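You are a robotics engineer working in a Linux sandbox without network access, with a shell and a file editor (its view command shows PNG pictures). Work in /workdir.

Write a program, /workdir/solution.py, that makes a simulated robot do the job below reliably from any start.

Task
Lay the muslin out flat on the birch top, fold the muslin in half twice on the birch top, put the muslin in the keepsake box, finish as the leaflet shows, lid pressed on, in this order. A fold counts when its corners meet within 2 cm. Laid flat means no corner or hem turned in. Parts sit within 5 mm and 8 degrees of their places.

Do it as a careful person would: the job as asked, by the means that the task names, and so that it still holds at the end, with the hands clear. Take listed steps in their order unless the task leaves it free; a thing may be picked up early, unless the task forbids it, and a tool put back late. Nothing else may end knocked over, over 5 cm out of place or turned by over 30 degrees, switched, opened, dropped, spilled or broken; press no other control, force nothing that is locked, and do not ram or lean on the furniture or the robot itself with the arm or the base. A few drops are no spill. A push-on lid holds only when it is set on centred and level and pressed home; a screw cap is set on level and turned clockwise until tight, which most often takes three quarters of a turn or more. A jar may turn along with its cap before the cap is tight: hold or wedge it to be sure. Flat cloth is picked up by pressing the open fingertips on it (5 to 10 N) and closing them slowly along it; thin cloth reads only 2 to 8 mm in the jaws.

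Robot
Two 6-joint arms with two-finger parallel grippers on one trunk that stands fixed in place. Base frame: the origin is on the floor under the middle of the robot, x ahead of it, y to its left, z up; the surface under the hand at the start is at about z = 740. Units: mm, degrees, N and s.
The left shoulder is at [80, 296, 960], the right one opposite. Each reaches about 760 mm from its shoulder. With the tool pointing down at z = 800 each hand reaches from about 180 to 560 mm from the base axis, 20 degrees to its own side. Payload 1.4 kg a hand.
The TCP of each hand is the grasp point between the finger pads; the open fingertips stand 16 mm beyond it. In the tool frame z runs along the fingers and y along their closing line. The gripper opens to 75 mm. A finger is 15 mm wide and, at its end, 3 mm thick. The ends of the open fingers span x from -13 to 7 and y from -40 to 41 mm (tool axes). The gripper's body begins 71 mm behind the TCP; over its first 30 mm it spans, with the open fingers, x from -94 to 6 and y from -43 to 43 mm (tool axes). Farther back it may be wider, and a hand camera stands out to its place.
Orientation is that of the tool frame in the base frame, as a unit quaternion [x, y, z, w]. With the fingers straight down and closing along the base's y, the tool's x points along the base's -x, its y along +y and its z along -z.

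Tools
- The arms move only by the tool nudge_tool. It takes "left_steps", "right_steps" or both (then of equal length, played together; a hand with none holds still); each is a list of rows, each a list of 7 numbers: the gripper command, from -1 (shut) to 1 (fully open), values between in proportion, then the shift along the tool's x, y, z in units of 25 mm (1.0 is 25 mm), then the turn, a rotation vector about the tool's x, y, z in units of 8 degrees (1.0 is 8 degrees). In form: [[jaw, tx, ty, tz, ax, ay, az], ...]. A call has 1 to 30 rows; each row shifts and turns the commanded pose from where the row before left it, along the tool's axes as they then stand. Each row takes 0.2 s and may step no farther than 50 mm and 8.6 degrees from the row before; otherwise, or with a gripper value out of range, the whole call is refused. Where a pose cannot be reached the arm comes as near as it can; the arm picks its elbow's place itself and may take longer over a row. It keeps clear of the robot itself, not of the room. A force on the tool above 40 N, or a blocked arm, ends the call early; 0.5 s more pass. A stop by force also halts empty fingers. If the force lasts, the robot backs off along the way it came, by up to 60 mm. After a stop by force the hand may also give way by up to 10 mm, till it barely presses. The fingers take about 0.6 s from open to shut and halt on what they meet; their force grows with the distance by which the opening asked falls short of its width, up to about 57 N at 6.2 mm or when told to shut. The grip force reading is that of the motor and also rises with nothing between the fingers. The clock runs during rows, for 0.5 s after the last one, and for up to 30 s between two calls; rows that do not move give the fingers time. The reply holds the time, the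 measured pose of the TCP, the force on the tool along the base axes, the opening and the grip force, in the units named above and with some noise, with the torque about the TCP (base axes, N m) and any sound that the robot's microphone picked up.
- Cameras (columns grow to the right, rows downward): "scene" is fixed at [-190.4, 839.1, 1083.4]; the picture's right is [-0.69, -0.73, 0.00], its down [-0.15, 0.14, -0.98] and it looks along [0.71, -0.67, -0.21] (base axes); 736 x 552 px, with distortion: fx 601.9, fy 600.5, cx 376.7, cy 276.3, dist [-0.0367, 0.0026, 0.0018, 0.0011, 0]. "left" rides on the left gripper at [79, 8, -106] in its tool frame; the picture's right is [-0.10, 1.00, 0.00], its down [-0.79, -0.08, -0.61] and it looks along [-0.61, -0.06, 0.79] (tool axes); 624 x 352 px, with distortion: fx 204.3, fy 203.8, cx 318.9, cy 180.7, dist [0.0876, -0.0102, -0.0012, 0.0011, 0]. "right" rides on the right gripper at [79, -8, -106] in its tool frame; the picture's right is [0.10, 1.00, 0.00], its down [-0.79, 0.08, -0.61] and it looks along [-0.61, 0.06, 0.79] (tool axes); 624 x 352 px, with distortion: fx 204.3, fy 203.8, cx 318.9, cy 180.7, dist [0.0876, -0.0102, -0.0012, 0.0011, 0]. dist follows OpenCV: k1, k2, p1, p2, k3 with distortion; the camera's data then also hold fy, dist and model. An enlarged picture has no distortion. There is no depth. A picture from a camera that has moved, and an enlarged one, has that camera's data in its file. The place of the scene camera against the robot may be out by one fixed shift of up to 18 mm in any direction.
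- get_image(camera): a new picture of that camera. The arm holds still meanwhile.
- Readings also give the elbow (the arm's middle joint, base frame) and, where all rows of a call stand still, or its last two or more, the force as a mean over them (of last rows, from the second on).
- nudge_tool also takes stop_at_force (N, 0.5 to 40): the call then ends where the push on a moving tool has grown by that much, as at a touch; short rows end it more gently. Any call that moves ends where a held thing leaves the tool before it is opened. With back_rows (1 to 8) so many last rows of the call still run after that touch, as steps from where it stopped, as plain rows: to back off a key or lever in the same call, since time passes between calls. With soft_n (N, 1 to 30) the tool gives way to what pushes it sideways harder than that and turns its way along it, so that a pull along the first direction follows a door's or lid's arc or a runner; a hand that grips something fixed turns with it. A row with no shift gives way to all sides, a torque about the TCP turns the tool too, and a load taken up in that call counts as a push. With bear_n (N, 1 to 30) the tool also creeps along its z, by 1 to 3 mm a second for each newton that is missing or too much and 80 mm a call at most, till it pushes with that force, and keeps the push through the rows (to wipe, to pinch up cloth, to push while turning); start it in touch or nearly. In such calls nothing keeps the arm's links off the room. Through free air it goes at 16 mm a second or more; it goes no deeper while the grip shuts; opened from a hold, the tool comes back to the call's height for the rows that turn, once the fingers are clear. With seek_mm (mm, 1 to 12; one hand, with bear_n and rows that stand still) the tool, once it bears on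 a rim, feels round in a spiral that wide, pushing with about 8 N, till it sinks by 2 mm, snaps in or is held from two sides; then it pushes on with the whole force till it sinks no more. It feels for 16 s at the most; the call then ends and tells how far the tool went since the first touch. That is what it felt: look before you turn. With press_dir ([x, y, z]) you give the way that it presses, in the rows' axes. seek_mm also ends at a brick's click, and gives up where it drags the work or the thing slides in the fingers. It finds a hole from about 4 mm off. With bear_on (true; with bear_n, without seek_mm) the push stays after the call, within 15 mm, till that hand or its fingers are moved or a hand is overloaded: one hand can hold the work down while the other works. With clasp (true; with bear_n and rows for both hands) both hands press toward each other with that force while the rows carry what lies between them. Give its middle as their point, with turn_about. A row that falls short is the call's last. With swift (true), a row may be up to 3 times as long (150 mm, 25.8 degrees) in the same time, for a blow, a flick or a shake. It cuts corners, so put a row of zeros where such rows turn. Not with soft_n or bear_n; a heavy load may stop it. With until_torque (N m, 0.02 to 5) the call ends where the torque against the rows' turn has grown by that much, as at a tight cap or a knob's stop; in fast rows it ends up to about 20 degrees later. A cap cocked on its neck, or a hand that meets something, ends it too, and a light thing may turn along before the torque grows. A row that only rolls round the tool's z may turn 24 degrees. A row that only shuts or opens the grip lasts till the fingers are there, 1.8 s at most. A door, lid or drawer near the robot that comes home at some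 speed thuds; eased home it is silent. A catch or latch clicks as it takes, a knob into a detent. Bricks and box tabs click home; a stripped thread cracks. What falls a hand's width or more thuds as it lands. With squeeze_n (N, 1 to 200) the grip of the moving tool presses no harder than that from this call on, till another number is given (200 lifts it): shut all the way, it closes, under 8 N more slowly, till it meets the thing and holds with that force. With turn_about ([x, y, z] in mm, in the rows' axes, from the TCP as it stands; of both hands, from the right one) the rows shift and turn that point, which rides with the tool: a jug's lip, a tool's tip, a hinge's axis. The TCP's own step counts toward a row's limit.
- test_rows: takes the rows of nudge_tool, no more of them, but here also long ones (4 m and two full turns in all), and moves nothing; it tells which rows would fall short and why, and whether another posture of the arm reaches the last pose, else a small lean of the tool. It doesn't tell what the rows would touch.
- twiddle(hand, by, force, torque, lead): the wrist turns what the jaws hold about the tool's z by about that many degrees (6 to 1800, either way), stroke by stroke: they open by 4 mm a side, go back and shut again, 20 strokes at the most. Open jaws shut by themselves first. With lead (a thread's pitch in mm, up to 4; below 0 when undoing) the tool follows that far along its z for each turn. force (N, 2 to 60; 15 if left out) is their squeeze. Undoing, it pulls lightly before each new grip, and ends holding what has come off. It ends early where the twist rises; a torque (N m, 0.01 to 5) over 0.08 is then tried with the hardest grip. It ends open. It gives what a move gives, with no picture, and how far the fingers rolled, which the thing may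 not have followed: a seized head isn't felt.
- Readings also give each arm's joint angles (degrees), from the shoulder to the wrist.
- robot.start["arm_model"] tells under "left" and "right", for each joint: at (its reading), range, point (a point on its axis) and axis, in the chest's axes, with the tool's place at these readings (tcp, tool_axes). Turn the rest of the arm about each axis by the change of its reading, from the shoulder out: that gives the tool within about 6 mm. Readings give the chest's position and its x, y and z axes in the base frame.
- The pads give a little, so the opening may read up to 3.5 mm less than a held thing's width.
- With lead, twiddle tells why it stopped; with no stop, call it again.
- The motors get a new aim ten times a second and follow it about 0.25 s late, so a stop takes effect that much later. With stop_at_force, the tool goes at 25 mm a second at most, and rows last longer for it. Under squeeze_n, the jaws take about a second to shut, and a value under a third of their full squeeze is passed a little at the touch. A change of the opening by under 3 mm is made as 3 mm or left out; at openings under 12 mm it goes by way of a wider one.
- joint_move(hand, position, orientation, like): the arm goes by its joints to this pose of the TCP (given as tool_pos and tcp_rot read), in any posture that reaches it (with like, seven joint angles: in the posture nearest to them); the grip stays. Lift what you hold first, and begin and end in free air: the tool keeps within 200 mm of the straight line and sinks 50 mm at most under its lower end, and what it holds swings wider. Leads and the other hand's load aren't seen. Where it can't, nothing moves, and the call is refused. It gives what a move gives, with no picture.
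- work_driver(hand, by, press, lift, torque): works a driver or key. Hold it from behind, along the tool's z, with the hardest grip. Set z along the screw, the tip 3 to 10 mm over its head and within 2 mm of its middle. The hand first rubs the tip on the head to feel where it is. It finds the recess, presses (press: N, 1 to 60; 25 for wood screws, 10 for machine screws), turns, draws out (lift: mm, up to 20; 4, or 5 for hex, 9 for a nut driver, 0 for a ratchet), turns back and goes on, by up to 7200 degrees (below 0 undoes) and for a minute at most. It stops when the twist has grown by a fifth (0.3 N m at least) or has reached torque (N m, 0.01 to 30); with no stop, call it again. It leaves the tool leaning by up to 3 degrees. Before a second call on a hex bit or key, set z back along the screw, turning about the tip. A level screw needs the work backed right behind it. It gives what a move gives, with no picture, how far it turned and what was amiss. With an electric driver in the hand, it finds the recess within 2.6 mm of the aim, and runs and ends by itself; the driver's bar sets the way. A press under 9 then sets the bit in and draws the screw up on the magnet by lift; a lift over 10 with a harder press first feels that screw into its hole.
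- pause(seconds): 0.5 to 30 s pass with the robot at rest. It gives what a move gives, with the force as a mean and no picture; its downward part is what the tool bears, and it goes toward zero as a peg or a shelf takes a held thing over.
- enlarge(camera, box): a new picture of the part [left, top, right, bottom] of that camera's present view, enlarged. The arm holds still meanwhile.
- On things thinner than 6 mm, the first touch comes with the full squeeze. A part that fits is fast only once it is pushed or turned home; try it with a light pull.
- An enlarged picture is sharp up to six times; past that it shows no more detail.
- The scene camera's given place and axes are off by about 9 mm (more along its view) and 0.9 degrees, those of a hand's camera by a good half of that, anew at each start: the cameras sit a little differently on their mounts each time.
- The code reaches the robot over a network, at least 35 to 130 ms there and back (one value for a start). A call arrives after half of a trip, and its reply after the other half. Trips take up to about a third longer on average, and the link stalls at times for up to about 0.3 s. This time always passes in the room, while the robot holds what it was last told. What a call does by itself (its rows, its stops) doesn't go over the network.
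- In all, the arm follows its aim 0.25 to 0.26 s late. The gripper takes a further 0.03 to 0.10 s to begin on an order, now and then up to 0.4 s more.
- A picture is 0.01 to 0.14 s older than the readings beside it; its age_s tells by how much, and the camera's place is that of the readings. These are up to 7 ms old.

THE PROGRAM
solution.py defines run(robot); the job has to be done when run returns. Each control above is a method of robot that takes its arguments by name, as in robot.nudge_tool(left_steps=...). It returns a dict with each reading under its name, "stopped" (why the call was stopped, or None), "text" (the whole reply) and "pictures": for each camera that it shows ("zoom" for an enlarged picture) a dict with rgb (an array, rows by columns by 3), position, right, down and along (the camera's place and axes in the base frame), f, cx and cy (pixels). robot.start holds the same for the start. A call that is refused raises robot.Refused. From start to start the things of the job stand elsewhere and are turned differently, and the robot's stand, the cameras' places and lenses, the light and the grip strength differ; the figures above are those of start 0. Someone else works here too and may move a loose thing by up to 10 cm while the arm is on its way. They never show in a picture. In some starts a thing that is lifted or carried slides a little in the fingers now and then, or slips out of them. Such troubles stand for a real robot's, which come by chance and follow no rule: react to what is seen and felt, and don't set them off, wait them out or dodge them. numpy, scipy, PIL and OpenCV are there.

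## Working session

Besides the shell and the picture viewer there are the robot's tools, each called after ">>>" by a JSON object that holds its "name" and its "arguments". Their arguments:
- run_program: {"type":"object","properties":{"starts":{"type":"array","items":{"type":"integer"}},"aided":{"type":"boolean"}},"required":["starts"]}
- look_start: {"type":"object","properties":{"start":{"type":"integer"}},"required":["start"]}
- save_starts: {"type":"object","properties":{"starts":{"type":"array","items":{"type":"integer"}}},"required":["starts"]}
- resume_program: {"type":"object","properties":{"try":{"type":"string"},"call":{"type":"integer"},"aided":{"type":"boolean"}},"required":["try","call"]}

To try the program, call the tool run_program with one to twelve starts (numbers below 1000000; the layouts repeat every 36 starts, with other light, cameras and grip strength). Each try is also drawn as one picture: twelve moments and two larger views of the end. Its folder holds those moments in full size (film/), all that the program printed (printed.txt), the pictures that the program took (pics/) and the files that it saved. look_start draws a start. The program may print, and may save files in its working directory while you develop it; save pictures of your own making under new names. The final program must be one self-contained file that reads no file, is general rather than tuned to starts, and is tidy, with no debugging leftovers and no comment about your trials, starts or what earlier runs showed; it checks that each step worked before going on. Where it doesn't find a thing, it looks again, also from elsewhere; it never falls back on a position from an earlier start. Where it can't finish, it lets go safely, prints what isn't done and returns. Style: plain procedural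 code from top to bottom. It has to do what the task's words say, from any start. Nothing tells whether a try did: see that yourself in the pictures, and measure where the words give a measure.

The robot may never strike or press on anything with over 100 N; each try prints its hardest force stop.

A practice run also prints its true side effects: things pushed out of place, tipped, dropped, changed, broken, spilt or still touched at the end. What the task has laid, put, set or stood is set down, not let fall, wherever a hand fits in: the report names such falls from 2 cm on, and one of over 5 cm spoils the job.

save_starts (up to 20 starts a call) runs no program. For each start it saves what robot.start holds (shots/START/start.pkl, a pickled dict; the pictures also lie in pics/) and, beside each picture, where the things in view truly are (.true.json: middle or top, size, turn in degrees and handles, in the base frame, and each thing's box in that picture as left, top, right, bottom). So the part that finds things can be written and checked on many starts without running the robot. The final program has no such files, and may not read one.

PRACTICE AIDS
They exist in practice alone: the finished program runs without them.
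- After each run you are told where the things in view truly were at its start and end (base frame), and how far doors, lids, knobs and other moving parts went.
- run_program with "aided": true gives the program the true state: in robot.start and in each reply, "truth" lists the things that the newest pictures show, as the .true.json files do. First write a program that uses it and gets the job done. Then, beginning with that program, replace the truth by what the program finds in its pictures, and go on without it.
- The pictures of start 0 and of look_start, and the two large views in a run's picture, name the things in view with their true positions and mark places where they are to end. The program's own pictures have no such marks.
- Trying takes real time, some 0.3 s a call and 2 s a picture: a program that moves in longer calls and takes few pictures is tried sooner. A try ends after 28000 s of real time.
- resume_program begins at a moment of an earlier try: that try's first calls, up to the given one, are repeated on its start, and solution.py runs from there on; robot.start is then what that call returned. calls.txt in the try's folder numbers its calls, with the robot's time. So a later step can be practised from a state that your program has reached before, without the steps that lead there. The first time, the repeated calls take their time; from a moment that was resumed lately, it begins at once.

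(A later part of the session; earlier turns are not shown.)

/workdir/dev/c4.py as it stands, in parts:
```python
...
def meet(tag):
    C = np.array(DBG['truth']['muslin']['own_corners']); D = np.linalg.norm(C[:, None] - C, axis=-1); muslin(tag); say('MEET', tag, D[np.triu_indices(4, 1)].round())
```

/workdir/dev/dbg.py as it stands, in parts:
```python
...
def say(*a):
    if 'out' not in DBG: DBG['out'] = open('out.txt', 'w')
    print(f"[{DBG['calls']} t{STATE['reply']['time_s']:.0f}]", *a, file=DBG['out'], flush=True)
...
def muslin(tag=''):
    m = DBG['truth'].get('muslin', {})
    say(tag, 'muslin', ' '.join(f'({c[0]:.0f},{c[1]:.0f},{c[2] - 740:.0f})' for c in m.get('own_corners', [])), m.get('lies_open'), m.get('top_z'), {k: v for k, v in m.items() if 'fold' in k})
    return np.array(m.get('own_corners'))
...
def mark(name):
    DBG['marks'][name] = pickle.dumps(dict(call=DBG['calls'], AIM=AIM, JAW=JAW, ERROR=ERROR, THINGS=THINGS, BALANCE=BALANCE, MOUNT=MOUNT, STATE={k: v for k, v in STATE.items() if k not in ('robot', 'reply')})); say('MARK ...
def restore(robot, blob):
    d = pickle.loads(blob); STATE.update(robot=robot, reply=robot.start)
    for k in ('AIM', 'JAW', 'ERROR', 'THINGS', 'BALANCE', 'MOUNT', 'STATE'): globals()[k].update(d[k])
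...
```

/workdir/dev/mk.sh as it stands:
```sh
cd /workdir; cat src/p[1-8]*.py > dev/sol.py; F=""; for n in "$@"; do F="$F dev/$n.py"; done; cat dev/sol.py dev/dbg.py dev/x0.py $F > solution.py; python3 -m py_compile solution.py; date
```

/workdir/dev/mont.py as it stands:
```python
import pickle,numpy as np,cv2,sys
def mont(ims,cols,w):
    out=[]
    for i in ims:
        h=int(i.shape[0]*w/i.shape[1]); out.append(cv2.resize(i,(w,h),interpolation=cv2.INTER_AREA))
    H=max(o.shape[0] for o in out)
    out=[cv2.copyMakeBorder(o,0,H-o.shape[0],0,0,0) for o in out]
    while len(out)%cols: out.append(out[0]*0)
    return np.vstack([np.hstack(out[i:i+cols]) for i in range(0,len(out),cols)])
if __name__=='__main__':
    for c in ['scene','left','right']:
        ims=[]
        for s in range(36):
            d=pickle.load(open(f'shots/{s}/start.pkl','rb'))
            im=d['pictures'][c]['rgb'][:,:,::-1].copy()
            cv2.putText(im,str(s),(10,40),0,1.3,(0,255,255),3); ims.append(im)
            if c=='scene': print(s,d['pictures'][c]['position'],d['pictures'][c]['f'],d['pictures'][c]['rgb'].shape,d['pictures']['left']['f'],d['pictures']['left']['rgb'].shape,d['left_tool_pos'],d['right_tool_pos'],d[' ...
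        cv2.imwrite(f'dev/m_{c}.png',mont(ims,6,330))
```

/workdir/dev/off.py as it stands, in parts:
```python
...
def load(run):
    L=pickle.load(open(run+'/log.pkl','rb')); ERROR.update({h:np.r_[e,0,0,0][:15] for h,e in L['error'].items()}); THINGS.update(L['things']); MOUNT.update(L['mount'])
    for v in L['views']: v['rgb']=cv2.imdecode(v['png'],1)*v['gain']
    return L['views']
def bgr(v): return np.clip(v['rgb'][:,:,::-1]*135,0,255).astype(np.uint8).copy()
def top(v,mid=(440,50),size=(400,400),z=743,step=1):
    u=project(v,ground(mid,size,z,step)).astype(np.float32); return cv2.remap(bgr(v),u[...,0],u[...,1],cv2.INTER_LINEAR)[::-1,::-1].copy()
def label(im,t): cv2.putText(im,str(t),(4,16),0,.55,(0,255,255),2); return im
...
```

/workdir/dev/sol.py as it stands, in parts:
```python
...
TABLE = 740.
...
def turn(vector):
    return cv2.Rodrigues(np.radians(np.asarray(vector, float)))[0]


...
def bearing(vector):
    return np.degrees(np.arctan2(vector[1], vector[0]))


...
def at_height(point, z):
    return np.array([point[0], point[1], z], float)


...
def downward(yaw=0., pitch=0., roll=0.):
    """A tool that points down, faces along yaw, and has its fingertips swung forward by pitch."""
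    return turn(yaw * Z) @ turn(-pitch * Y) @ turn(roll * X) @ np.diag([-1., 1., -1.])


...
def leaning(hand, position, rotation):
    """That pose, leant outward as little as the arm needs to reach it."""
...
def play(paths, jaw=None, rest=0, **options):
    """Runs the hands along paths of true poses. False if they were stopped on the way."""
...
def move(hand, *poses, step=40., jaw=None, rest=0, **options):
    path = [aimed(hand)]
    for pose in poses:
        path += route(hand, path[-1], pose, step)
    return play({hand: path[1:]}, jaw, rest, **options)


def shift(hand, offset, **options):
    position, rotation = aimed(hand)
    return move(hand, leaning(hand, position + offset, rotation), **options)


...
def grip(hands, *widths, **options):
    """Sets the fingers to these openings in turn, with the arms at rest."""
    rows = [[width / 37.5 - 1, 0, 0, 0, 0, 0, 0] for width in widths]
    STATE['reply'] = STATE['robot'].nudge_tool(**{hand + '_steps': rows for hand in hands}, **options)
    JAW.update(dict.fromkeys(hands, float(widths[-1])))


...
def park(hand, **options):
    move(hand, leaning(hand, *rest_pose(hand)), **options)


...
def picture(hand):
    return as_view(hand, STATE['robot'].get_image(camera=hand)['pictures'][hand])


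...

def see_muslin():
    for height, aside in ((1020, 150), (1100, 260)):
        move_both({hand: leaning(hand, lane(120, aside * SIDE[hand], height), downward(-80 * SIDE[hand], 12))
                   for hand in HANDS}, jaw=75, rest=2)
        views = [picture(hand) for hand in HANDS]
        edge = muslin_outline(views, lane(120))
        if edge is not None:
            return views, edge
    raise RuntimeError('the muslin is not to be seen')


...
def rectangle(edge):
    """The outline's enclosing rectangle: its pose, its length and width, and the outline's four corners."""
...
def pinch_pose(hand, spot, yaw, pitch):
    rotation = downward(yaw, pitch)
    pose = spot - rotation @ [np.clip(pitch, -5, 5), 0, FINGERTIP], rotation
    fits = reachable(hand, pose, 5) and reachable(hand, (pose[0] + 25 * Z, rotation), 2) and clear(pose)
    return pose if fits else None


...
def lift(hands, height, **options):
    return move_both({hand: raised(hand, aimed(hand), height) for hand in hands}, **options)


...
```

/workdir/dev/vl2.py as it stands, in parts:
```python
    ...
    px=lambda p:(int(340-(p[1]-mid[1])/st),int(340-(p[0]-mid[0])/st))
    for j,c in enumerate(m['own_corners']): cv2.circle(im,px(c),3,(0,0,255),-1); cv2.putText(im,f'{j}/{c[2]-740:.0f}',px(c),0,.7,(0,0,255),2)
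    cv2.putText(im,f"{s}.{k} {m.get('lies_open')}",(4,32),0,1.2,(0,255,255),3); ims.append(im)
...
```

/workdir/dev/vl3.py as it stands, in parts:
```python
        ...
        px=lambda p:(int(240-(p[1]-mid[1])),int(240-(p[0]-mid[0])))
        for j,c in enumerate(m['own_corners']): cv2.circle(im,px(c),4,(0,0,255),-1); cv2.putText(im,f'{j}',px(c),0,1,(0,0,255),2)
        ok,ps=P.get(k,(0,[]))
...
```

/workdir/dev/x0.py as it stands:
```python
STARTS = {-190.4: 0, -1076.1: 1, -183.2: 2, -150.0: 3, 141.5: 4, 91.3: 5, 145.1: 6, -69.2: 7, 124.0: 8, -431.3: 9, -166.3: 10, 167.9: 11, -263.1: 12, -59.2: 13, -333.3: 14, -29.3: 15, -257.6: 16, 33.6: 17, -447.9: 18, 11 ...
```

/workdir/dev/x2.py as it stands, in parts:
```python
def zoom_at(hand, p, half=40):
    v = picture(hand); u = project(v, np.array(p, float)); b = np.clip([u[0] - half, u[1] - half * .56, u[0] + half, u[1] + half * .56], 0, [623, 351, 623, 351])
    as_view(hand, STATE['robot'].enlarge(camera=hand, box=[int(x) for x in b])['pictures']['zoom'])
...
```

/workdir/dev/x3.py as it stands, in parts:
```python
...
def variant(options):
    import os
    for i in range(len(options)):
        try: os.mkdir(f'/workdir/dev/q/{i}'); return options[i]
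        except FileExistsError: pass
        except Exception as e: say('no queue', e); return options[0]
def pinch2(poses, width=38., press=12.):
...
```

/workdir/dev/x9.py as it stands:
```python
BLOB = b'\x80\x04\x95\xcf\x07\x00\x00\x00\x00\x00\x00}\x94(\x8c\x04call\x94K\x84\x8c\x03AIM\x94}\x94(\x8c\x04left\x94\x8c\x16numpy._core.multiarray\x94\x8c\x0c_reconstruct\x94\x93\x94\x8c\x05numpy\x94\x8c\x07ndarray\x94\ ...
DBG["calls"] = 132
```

```bash
cd /workdir && for r in 030 031 032; do grep -v -e MARK -e area -e look runs/${r}_start12/out.txt | cut -c1-200; done; cd dev; cat > vm.py <<'E'
from off import *
# vm.py run,run N idx,idx
ims=[]
for r in sys.argv[1].split(','):
    V=load(glob.glob(f'../runs/{int(r):03d}_start*')[0]) if '_' not in r else load('../runs/'+r)
    for i in map(int,sys.argv[3].split(',')): ims.append(label(bgr(V[i])[:350],f"{r} {V[i]['call']} {V[i]['hand']}") if -len(V)<=i<len(V) else np.zeros((350,624,3),np.uint8))
N=int(sys.argv[2]); cv2.imwrite('a.png',mont(ims,N,1380//N))
E
python3 vm.py 30,31,32 3 4,7,8,9,10,11
```

```text
[132 t164] variant 45 45 20 6
[136 t166] grasp [389.7 -47.8 756. ] -0.0 0.0
[142 t174]    near [(6.69, array([-2.8,  3. ,  3.9]))] [(38.1, 0.1), (74.9, 0.1)]
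[143 t176]    pressed [(4.78, array([-0.5,  0.3, -0.3]))] [(37.8, 0.1), (74.9, 0.0)]
[144 t177]    shut [(3.52, array([ 0.8, -4.6, -0.5]))] [(0.0, 44.6), (74.9, 0.0)]
[145 t178]    up [(4.88, array([-3.9,  0.9,  4.1]))] [(0.0, 44.3), (74.9, 0.0)]
[147 t178] pinched muslin (438,218,11) (437,-44,10) (439,-54,8) (441,214,8) 0.49 752.0 {}
[147 t178] end; real 22
[132 t164] variant 25 45 20 3
[136 t166] grasp [412.5 -47.8 756.5] -0.0 7.999999999999981
[142 t174]    near [(3.03, array([ 0.5, -1. , 13.6]))] [(38.1, 0.1), (74.9, 0.0)]
[143 t176]    pressed [(2.46, array([ 3. , -3.6, -0.3]))] [(37.9, 0.1), (74.9, 0.0)]
[144 t177]    shut [(2.35, array([ 3.3, -4.1,  0.2]))] [(0.0, 44.3), (74.9, 0.1)]
[145 t178]    up [(3.82, array([-2.9,  1.6,  2.4]))] [(0.0, 44.5), (74.9, 0.0)]
[147 t178] pinched muslin (440,217,10) (435,-47,6) (439,-57,6) (444,214,8) 0.49 753.0 {}
[147 t178] end; real 18
[132 t164] variant 65 45 20 9
[136 t166] grasp [369.7 -47.8 756. ] -0.0 0.0
[139 t170]   !! nudge_tool ['left hand out of reach, approached as far as the arm can: row 4 (row 4: the arm would meet the other arm; short by 13.0 mm and 1.0 degrees)'] ['_run_module_as_main', '_run
[141 t172]   !! nudge_tool ['left hand out of reach, approached as far as the arm can: row 1 (row 1: the arm would meet the other arm; short by 6.0 mm and 0.0 degrees)'] ['_run_module_as_main', '_run_
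[143 t174]   !! nudge_tool ['left hand out of reach, approached as far as the arm can: row 1 (row 1: the arm would meet the other arm; short by 6.0 mm and 0.0 degrees)'] ['_run_module_as_main', '_run_
[145 t176]   !! nudge_tool ['left hand out of reach, approached as far as the arm can: row 1 (row 1: the arm would meet the other arm; short by 4.0 mm and 0.0 degrees)'] ['_run_module_as_main', '_run_
[146 t177]    near [(7.35, array([ 1.9,  0.1, 36.7]))] [(38.1, 0.1), (74.9, 0.0)]
[147 t179]    pressed [(6.89, array([ 2.9, -1.5, 16.8]))] [(38.1, 0.0), (74.9, 0.3)]
[148 t180]    shut [(6.89, array([ 2.1, -1. , 15.8]))] [(0.0, 44.7), (74.9, 0.0)]
[149 t181]    up [(8.25, array([-1.6,  3.9, 26.2]))] [(0.0, 44.6), (74.9, 0.1)]
[151 t181] pinched muslin (436,227,10) (437,-34,10) (440,-47,6) (439,223,8) 0.49 753.0 {}
[151 t181] end; real 14
```

View /workdir/dev/a.png

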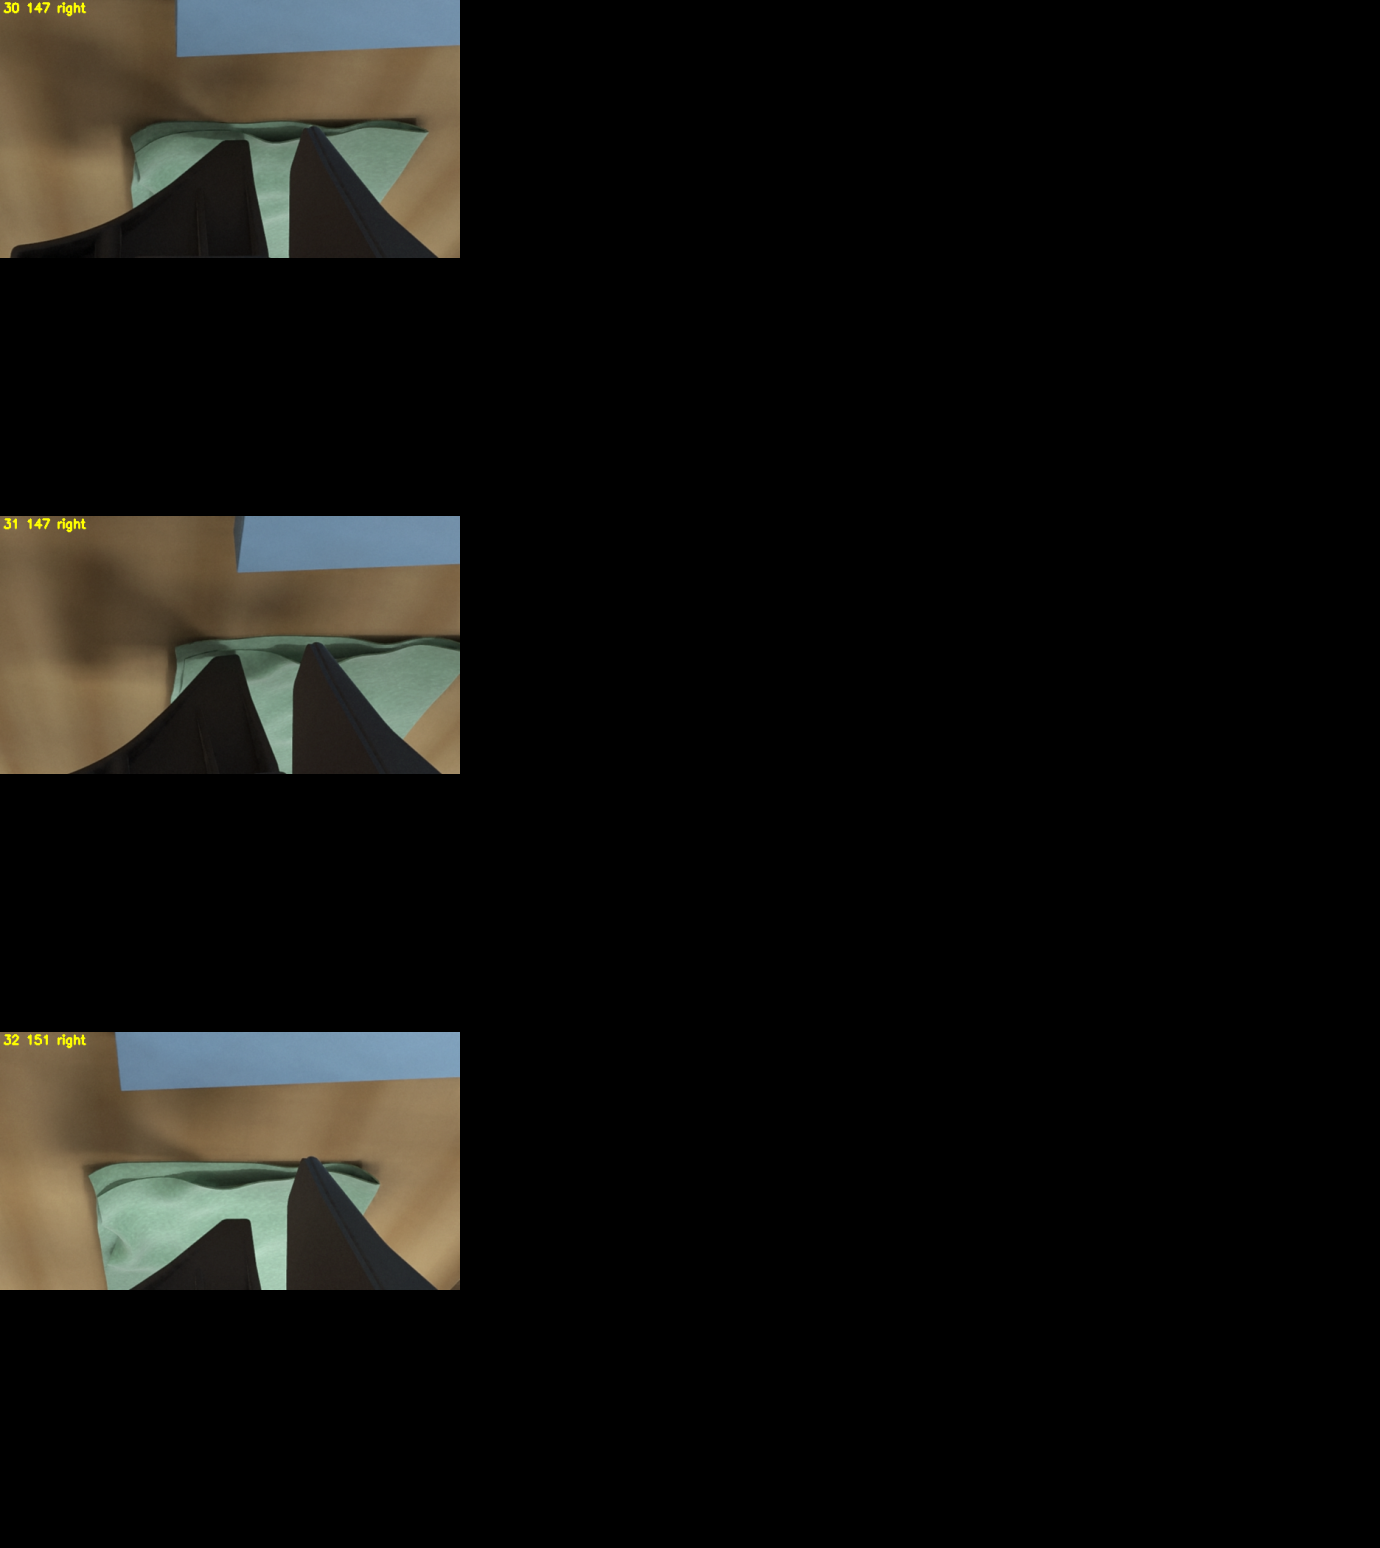

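```bash
cd /workdir && cat > dev/e22.py <<'E'
HALF = [(0, 155), (4, 147), (15, 141), (32, 135), (52, 127), (72, 115), (92, 99), (112, 80), (132, 58), (150, 36), (170, 26)]
def main(robot):
    restore(robot, BLOB); mode, width, up = variant([('direct', 60, 30), ('again', 74, 45)]); say('variant', mode, width, up)
    picture('left'); views, edge = see_muslin()
    pose, size, corners = rectangle(edge); f, l = pose[1][:, 0], pose[1][:, 1]; mid = sum(corners.values()) / 4
    at = lambda p: next(filter(None, (pinch_pose('left', p, bearing(f), k) for k in (0, 8, 14, 20, 26))))
    p = (corners[-1, 'left'] + corners[-1, 'right']) / 2 + 10 * f; g = at(p)
    move('right', leaning('right', mid + [130, -150, 120], downward(115, 25)))
    pinch2({'left': g}, width, 14); zoom_at('right', mid, 80); muslin('pinched')
    shift('left', up * Z, step=15); zoom_at('right', mid, 80); muslin('lifted')
    if mode == 'again':
        shift('left', -(up + 5) * Z, step=15); grip(['left'], 60); shift('left', 70 * Z); zoom_at('right', mid, 80); muslin('released')
        p = mid + 15 * f; g = at(p); move('right', leaning('right', mid + [130, -190, 120], downward(115, 25))); pinch2({'left': g}, 74, 14); zoom_at('right', mid, 80); muslin('pinched')
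    R = downward(0); top = 165 if mode == 'again' else 185
    play({'left': [leaning('left', at_height(p, TABLE + z), R) for z in (80, 110, 140, top, top)]}); zoom_at('right', p + 70 * Z, 110); muslin('hang'); park('right')
    play({'left': [leaning('left', at_height(p + [0, -60 * k, 0], TABLE + top), R) for k in (.3, .6, 1, 1)]})
    play({'left': [leaning('left', at_height(p + [0, run - 60, 0], TABLE + z), R) for run, z in HALF]}); grip(['left'], 30); lift(['left'], 110, step=30)
    views, edge = see_muslin(); meet('twice'); mark('twice')
E
bash dev/mk.sh x1 c4 x2 x3 x9 e22; rm -rf dev/q; mkdir dev/q; chmod 777 dev/q
cat > dev/vm.py <<'E'
from off import *
# vm.py run,run N   zooms of these runs, and the last look
ims=[]
for r in sys.argv[1].split(','):
    V=load(glob.glob(f'../runs/{int(r):03d}_start*')[0]) if '_' not in r else load('../runs/'+r)
    ims+=[label(bgr(v)[:350],f"{r} {v['call']} {v['hand']}") for v in V if len(v['rgb'])==350 or not v['dist'].any()]
    O=[v for v in V if 'see_muslin' in v['tag']]
    if len(O)>2:
        m=O[-1]['truth']['muslin']; mid=np.array(m['centre']); im=np.clip((top(O[-2],mid,(349*.7,623*.7),746,.7).astype(float)-50)*1.4,0,255).astype(np.uint8)[:350,:624].copy()
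        for j,c in enumerate(m['own_corners']): p=(int(312-(c[1]-mid[1])/.7),int(175-(c[0]-mid[0])/.7)); cv2.circle(im,p,3,(0,0,255),-1); cv2.putText(im,f'{j}/{c[2]-740:.0f}',p,0,.6,(0,0,255),2)
        ims.append(label(im,r))
N=int(sys.argv[2]); cv2.imwrite('a.png',mont([cv2.resize(i,(624,350)) for i in ims],N,1380//N))
E
```

```text
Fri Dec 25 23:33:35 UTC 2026
```

>>> {"name": "resume_program", "arguments": {"try": "028_start12", "call": 132, "aided": true}}

```text
start 12: the program ran to its end; ended at 197 s after 27 calls; force stops 0; side effects: none; picture: runs/033_start12/film.png
truly, at the start (base frame, mm): muslin middle [470.0, 42.0, 763.0], its own corners [[390.0, 89.0, 741.0], [411.0, -9.0, 740.0], [523.0, 19.0, 741.0], [496.0, 148.0, 741.0]], 23% lying open; birch top top [536.0, -5.0, 740.0], turned -90.0 degrees; keepsake box inside top [375.0, 315.0, 744.0], turned -90.0 degrees; little tray middle [580.0, -253.0, 756.0], turned -91.0 degrees; tooth tin middle [574.0, -395.0, 758.0], turned -91.0 degrees; toy brick middle [472.0, -402.0, 758.0], turned -91.0 degrees; keepsake lid middle [403.0, -177.0, 769.0], turned -72.0 degrees; room light switch middle [300.0, -483.0, 1150.0], slid to -0.0 (shut 0.0, open 4.0); keepsake box middle [375.0, 315.0, 775.0], turned -90.0 degrees; lid board middle [454.0, -283.0, 743.0], turned -91.0 degrees
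truly, at the end (base frame, mm): muslin middle [352.0, 141.0, 749.0], its own corners [[360.0, 89.0, 741.0], [402.0, 74.0, 749.0], [381.0, 53.0, 744.0], [371.0, 71.0, 741.0]], 24% lying open; birch top top [536.0, -5.0, 740.0], turned -90.0 degrees; keepsake box inside top [373.0, 376.0, 744.0], turned -91.0 degrees; little tray middle [580.0, -253.0, 756.0], turned -91.0 degrees; tooth tin middle [574.0, -395.0, 758.0], turned -91.0 degrees; toy brick middle [472.0, -402.0, 758.0], turned -91.0 degrees; keepsake lid middle [312.0, -240.0, 768.0], turned -89.0 degrees; keepsake box middle [373.0, 376.0, 775.0], turned -91.0 degrees; lid board middle [454.0, -283.0, 743.0], turned -91.0 degrees; leaflet middle [740.0, -262.0, 873.0], turned -89.0 degrees; room light switch middle [300.0, -483.0, 1150.0], slid to -0.0 (shut 0.0, open 4.0)
truly, parts that move: room light switch slides from 0 (shut) to 4 (open) mm: -0 at the start, -0 to -0 on the way, -0 at the end
```

>>> {"name": "resume_program", "arguments": {"try": "028_start12", "call": 132, "aided": true}}

```text
start 12: the program ran to its end; ended at 208 s after 41 calls; force stops 0; side effects: none; picture: runs/034_start12/film.png
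truly, at the start (base frame, mm): muslin middle [470.0, 42.0, 763.0], its own corners [[390.0, 89.0, 741.0], [411.0, -9.0, 740.0], [523.0, 19.0, 741.0], [496.0, 148.0, 741.0]], 23% lying open; birch top top [536.0, -5.0, 740.0], turned -90.0 degrees; keepsake box inside top [375.0, 315.0, 744.0], turned -90.0 degrees; little tray middle [580.0, -253.0, 756.0], turned -91.0 degrees; tooth tin middle [574.0, -395.0, 758.0], turned -91.0 degrees; toy brick middle [472.0, -402.0, 758.0], turned -91.0 degrees; keepsake lid middle [403.0, -177.0, 769.0], turned -72.0 degrees; room light switch middle [300.0, -483.0, 1150.0], slid to -0.0 (shut 0.0, open 4.0); keepsake box middle [375.0, 315.0, 775.0], turned -90.0 degrees; lid board middle [454.0, -283.0, 743.0], turned -91.0 degrees
truly, at the end (base frame, mm): muslin middle [375.0, 176.0, 744.0], its own corners [[437.0, 108.0, 741.0], [427.0, 139.0, 760.0], [430.0, 122.0, 758.0], [429.0, 91.0, 742.0]], 27% lying open; birch top top [536.0, -5.0, 740.0], turned -90.0 degrees; keepsake box inside top [373.0, 376.0, 744.0], turned -91.0 degrees; little tray middle [580.0, -253.0, 756.0], turned -91.0 degrees; tooth tin middle [574.0, -395.0, 758.0], turned -91.0 degrees; toy brick middle [472.0, -402.0, 758.0], turned -91.0 degrees; keepsake lid middle [312.0, -240.0, 768.0], turned -89.0 degrees; keepsake box middle [373.0, 376.0, 775.0], turned -91.0 degrees; lid board middle [454.0, -283.0, 743.0], turned -91.0 degrees; leaflet middle [740.0, -262.0, 873.0], turned -89.0 degrees; room light switch middle [300.0, -483.0, 1150.0], slid to -0.0 (shut 0.0, open 4.0)
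truly, parts that move: room light switch slides from 0 (shut) to 4 (open) mm: -0 at the start, -0 to -0 on the way, -0 at the end
```

```bash
cd /workdir && for r in 033 034; do grep -v -e MARK -e area -e look runs/${r}_start12/out.txt | cut -c1-160; done; cd dev; python3 vm.py 33,34 4
```

```text
[132 t164] variant direct 60 30
[140 t172]    near [(-0.15, array([-0.1,  0.7, 14.1]))] [(60.0, 0.1), (74.9, 0.0)]
[141 t174]    pressed [(-0.27, array([0.2, 0.4, 0.4]))] [(60.0, 0.5), (74.9, 0.1)]
[142 t180]    shut [(-0.85, array([ 1. , -2.9,  0.5]))] [(3.2, 16.1), (74.9, 0.1)]
[143 t181]    up [(0.38, array([-3.5,  1.3,  4.2]))] [(3.0, 15.3), (74.9, 0.2)]
[145 t181] pinched muslin (407,217,12) (408,-27,10) (410,-39,6) (414,216,8) 0.43 768.0 {}
[148 t182] lifted muslin (403,213,12) (399,-21,10) (400,-33,6) (410,212,7) 0.41 797.0 {}
[151 t184] hang muslin (345,108,31) (386,92,41) (369,81,20) (355,88,16) 0.1 930.0 {}
[159 t197] twice muslin (360,89,1) (402,74,9) (381,53,4) (371,71,1) 0.24 766.0 {}
[159 t197] MEET twice [45. 42. 21. 30. 32. 21.]
[159 t197] end; real 116
[132 t164] variant again 74 45
[140 t172]    near [(-0.04, array([ 0.4,  0.2, 14.6]))] [(75.0, 0.1), (74.9, 0.0)]
[141 t174]    pressed [(-0.16, array([ 0.4, -0. ,  0.3]))] [(72.2, 1.3), (74.9, 0.0)]
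[142 t176]    shut [(-0.51, array([ 0.9, -2.6,  0.2]))] [(2.6, 58.0), (74.9, 0.1)]
[143 t178]    up [(0.61, array([-3.9,  2.3,  4.3]))] [(2.6, 57.8), (74.9, 0.1)]
[145 t178] pinched muslin (412,216,12) (411,-23,10) (412,-35,6) (418,214,8) 0.42 769.0 {}
[148 t179] lifted muslin (410,204,11) (405,-9,11) (406,-22,6) (415,203,8) 0.37 813.0 {}
[153 t183] released muslin (418,228,12) (405,-15,10) (406,-26,6) (425,225,8) 0.42 776.0 {}
[157 t187]    near [(0.03, array([ 0.2,  0.5, 15. ]))] [(74.2, 0.1), (74.9, 0.1)]
[158 t189]    pressed [(-0.09, array([ 0.9, -0.2, -0.3]))] [(74.1, 0.0), (74.9, 0.1)]
[159 t191]    shut [(-0.89, array([ 1.6, -2.2, -0.2]))] [(2.4, 58.2), (74.9, 0.0)]
[160 t192]    up [(-0.34, array([-2.2,  0.6,  2.6]))] [(2.4, 58.0), (74.9, 0.0)]
[162 t192] pinched muslin (432,193,11) (409,30,25) (421,9,8) (435,192,8) 0.32 784.0 {}
[165 t194] hang muslin (429,113,36) (399,68,78) (419,81,61) (425,104,30) 0.09 923.0 {}
[173 t208] twice muslin (437,108,1) (427,139,20) (430,122,18) (429,91,2) 0.27 760.0 {}
[173 t208] MEET twice [38. 23. 19. 17. 51. 35.]
[173 t208] end; real 159
```

View /workdir/dev/a.png

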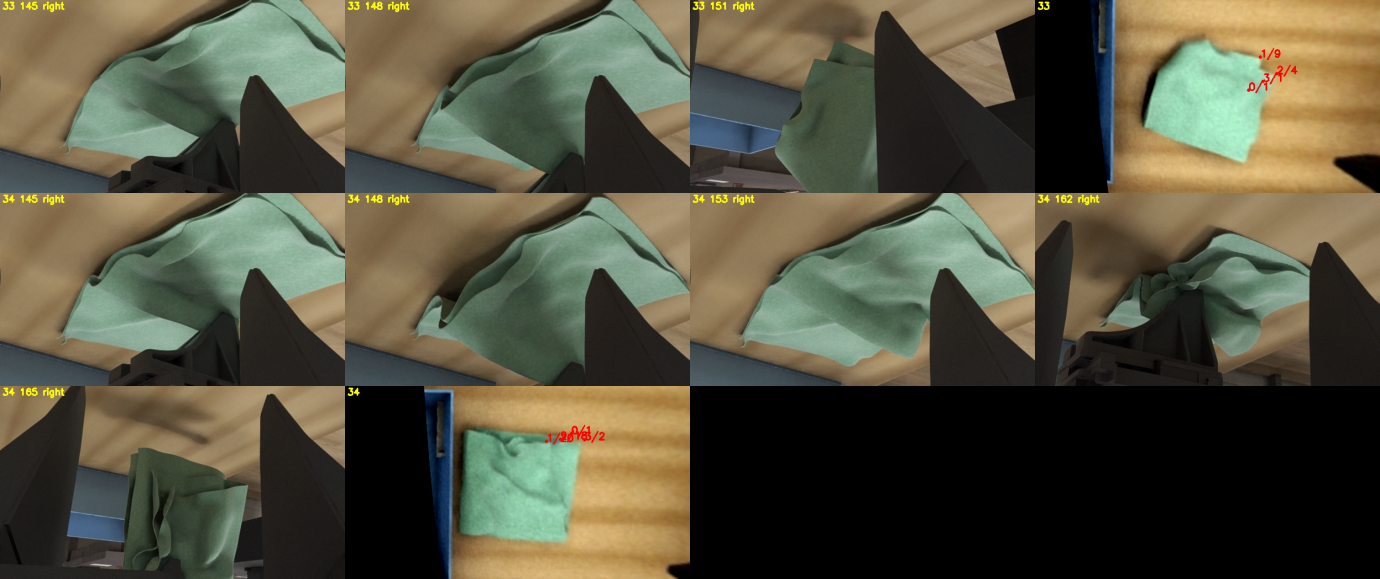

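```bash
cd /workdir && cat > dev/e22.py <<'E'
HALF = [(0, 112), (4, 104), (14, 99), (28, 94), (44, 86), (60, 76), (76, 62), (92, 46), (106, 30), (120, 16)]
def main(robot):
    restore(robot, BLOB); off, press = variant([(45, 14), (30, 14), (60, 24)]); say('variant', off, press)
    picture('left'); views, edge = see_muslin()
    pose, size, corners = rectangle(edge); f, l = pose[1][:, 0], pose[1][:, 1]; mid = sum(corners.values()) / 4
    at = lambda p: next(filter(None, (pinch_pose('left', p, bearing(f), k) for k in (0, 8, 14, 20, 26))))
    p = mid + (off - size[0] / 2) * f; g = at(p)
    move('right', leaning('right', mid + [130, -190, 120], downward(115, 25)))
    pinch2({'left': g}, 73, press); zoom_at('right', mid, 80); muslin('pinched')
    def tip(q, z, lean=0): R = turn(-lean * X) @ downward(0); return leaning('left', at_height(q, TABLE + z) - R @ [0, 0, 16], R)
    play({'left': [tip(p, z) for z in (40, 70, 100, 130, 130)]}); zoom_at('right', p + 70 * Z, 110); muslin('hang'); park('right')
    play({'left': [tip(p + [0, -70 * k, 0], 130) for k in (.3, .6, 1, 1)]})
    play({'left': [tip(p + [0, run - 70, 0], z, run / 3) for run, z in HALF]}); grip(['left'], 20); shift('left', [0, 40, 48], step=20); lift(['left'], 60, step=30)
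    views, edge = see_muslin(); meet('twice'); mark('twice')
E
bash dev/mk.sh x1 c4 x2 x3 x9 e22; rm -rf dev/q; mkdir dev/q; chmod 777 dev/q
```

```text
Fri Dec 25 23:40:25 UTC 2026
```

>>> {"name": "resume_program", "arguments": {"try": "028_start12", "call": 132, "aided": true}}

```text
start 12: the program ran to its end; ended at 198 s after 25 calls; force stops 0; side effects: none; picture: runs/035_start12/film.png
truly, at the start (base frame, mm): muslin middle [470.0, 42.0, 763.0], its own corners [[390.0, 89.0, 741.0], [411.0, -9.0, 740.0], [523.0, 19.0, 741.0], [496.0, 148.0, 741.0]], 23% lying open; birch top top [536.0, -5.0, 740.0], turned -90.0 degrees; keepsake box inside top [375.0, 315.0, 744.0], turned -90.0 degrees; little tray middle [580.0, -253.0, 756.0], turned -91.0 degrees; tooth tin middle [574.0, -395.0, 758.0], turned -91.0 degrees; toy brick middle [472.0, -402.0, 758.0], turned -91.0 degrees; keepsake lid middle [403.0, -177.0, 769.0], turned -72.0 degrees; room light switch middle [300.0, -483.0, 1150.0], slid to -0.0 (shut 0.0, open 4.0); keepsake box middle [375.0, 315.0, 775.0], turned -90.0 degrees; lid board middle [454.0, -283.0, 743.0], turned -91.0 degrees
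truly, at the end (base frame, mm): muslin middle [376.0, 94.0, 745.0], its own corners [[446.0, 47.0, 741.0], [432.0, 28.0, 747.0], [432.0, 16.0, 741.0], [428.0, 25.0, 741.0]], 27% lying open; birch top top [536.0, -5.0, 740.0], turned -90.0 degrees; keepsake box inside top [373.0, 376.0, 744.0], turned -91.0 degrees; little tray middle [580.0, -253.0, 756.0], turned -91.0 degrees; tooth tin middle [574.0, -395.0, 758.0], turned -91.0 degrees; toy brick middle [472.0, -402.0, 758.0], turned -91.0 degrees; keepsake lid middle [312.0, -240.0, 768.0], turned -89.0 degrees; keepsake box middle [373.0, 376.0, 775.0], turned -91.0 degrees; lid board middle [454.0, -283.0, 743.0], turned -91.0 degrees; leaflet middle [740.0, -262.0, 873.0], turned -89.0 degrees; room light switch middle [300.0, -483.0, 1150.0], slid to -0.0 (shut 0.0, open 4.0)
truly, parts that move: room light switch slides from 0 (shut) to 4 (open) mm: -0 at the start, -0 to -0 on the way, -0 at the end
```

>>> {"name": "resume_program", "arguments": {"try": "028_start12", "call": 132, "aided": true}}

```text
start 12: the program ran to its end; ended at 194 s after 25 calls; force stops 0; side effects: none; picture: runs/036_start12/film.png
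truly, at the start (base frame, mm): muslin middle [470.0, 42.0, 763.0], its own corners [[390.0, 89.0, 741.0], [411.0, -9.0, 740.0], [523.0, 19.0, 741.0], [496.0, 148.0, 741.0]], 23% lying open; birch top top [536.0, -5.0, 740.0], turned -90.0 degrees; keepsake box inside top [375.0, 315.0, 744.0], turned -90.0 degrees; little tray middle [580.0, -253.0, 756.0], turned -91.0 degrees; tooth tin middle [574.0, -395.0, 758.0], turned -91.0 degrees; toy brick middle [472.0, -402.0, 758.0], turned -91.0 degrees; keepsake lid middle [403.0, -177.0, 769.0], turned -72.0 degrees; room light switch middle [300.0, -483.0, 1150.0], slid to -0.0 (shut 0.0, open 4.0); keepsake box middle [375.0, 315.0, 775.0], turned -90.0 degrees; lid board middle [454.0, -283.0, 743.0], turned -91.0 degrees
truly, at the end (base frame, mm): muslin middle [358.0, 88.0, 754.0], its own corners [[397.0, 56.0, 741.0], [398.0, 17.0, 762.0], [346.0, 34.0, 746.0], [378.0, 82.0, 741.0]], 23% lying open; birch top top [536.0, -5.0, 740.0], turned -90.0 degrees; keepsake box inside top [373.0, 376.0, 744.0], turned -91.0 degrees; little tray middle [580.0, -253.0, 756.0], turned -91.0 degrees; tooth tin middle [574.0, -395.0, 758.0], turned -91.0 degrees; toy brick middle [472.0, -402.0, 758.0], turned -91.0 degrees; keepsake lid middle [312.0, -240.0, 768.0], turned -89.0 degrees; keepsake box middle [373.0, 376.0, 775.0], turned -91.0 degrees; lid board middle [454.0, -283.0, 743.0], turned -91.0 degrees; leaflet middle [740.0, -262.0, 873.0], turned -89.0 degrees; room light switch middle [300.0, -483.0, 1150.0], slid to -0.0 (shut 0.0, open 4.0)
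truly, parts that move: room light switch slides from 0 (shut) to 4 (open) mm: -0 at the start, -0 to -0 on the way, -0 at the end
```

>>> {"name": "resume_program", "arguments": {"try": "028_start12", "call": 132, "aided": true}}

```text
start 12: the program ran to its end; ended at 198 s after 25 calls; force stops 0; side effects: none; picture: runs/037_start12/film.png
truly, at the start (base frame, mm): muslin middle [470.0, 42.0, 763.0], its own corners [[390.0, 89.0, 741.0], [411.0, -9.0, 740.0], [523.0, 19.0, 741.0], [496.0, 148.0, 741.0]], 23% lying open; birch top top [536.0, -5.0, 740.0], turned -90.0 degrees; keepsake box inside top [375.0, 315.0, 744.0], turned -90.0 degrees; little tray middle [580.0, -253.0, 756.0], turned -91.0 degrees; tooth tin middle [574.0, -395.0, 758.0], turned -91.0 degrees; toy brick middle [472.0, -402.0, 758.0], turned -91.0 degrees; keepsake lid middle [403.0, -177.0, 769.0], turned -72.0 degrees; room light switch middle [300.0, -483.0, 1150.0], slid to -0.0 (shut 0.0, open 4.0); keepsake box middle [375.0, 315.0, 775.0], turned -90.0 degrees; lid board middle [454.0, -283.0, 743.0], turned -91.0 degrees
truly, at the end (base frame, mm): muslin middle [373.0, 101.0, 744.0], its own corners [[424.0, 45.0, 740.0], [414.0, 47.0, 765.0], [421.0, 27.0, 754.0], [429.0, 26.0, 748.0]], 27% lying open; birch top top [536.0, -5.0, 740.0], turned -90.0 degrees; keepsake box inside top [373.0, 376.0, 744.0], turned -91.0 degrees; little tray middle [580.0, -253.0, 756.0], turned -91.0 degrees; tooth tin middle [574.0, -395.0, 758.0], turned -91.0 degrees; toy brick middle [472.0, -402.0, 758.0], turned -91.0 degrees; keepsake lid middle [312.0, -240.0, 768.0], turned -89.0 degrees; keepsake box middle [373.0, 376.0, 775.0], turned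 -91.0 degrees; lid board middle [454.0, -283.0, 743.0], turned -91.0 degrees; leaflet middle [740.0, -262.0, 873.0], turned -89.0 degrees; room light switch middle [300.0, -483.0, 1150.0], slid to -0.0 (shut 0.0, open 4.0)
truly, parts that move: room light switch slides from 0 (shut) to 4 (open) mm: -0 at the start, -0 to -0 on the way, -0 at the end
```

```bash
cd /workdir && for r in 035 036 037; do grep -v -e MARK -e area -e look -e near -e pressed runs/${r}_start12/out.txt | cut -c1-160; done; cd dev; python3 vm.py 35,36,37 3
```

```text
[132 t164] variant 45 14
[142 t180]    shut [(-0.76, array([ 2.2, -2.8,  0. ]))] [(8.3, 25.3), (74.9, 0.1)]
[143 t182]    up [(0.14, array([-3.1,  0.9,  4. ]))] [(7.5, 20.9), (74.9, 0.1)]
[145 t182] pinched muslin (417,208,12) (408,-20,11) (409,-33,8) (422,208,7) 0.41 771.0 {}
[148 t183] hang muslin (421,112,10) (415,54,19) (417,54,1) (418,106,1) 0.1 888.0 {}
[157 t198] twice muslin (446,47,1) (432,28,7) (432,16,1) (428,25,1) 0.27 762.0 {}
[157 t198] MEET twice [24. 34. 28. 13.  8. 10.]
[157 t198] end; real 77
[132 t164] variant 30 14
[142 t176]    shut [(-0.46, array([ 1.1, -2. ,  0.1]))] [(2.6, 58.0), (74.9, 0.1)]
[143 t178]    up [(0.32, array([-3.7,  1.2,  3.8]))] [(2.6, 57.8), (74.9, 0.1)]
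[145 t178] pinched muslin (411,214,13) (411,-25,12) (413,-37,7) (417,214,8) 0.42 766.0 {}
[148 t180] hang muslin (384,146,4) (371,44,8) (366,42,1) (384,136,1) 0.13 887.0 {}
[157 t194] twice muslin (397,56,1) (398,17,22) (346,34,6) (378,82,1) 0.23 782.0 {}
[157 t194] MEET twice [44. 56. 32. 57. 71. 58.]
[157 t194] end; real 78
[132 t164] variant 60 24
[142 t180]    shut [(-1.18, array([ 2.9, -5.2, -0.7]))] [(2.7, 24.2), (74.9, 0.1)]
[143 t182]    up [(-0.06, array([-2.3, -0.2,  3.1]))] [(2.7, 24.0), (74.9, 0.1)]
[145 t182] pinched muslin (424,199,11) (418,-1,21) (427,-18,8) (426,200,8) 0.37 773.0 {}
[148 t183] hang muslin (426,113,13) (412,66,29) (414,82,8) (419,100,2) 0.08 891.0 {}
[157 t198] twice muslin (424,45,0) (414,47,25) (421,27,14) (429,26,8) 0.27 765.0 {}
[157 t198] MEET twice [27. 23. 21. 24. 31. 10.]
[157 t198] end; real 78
```

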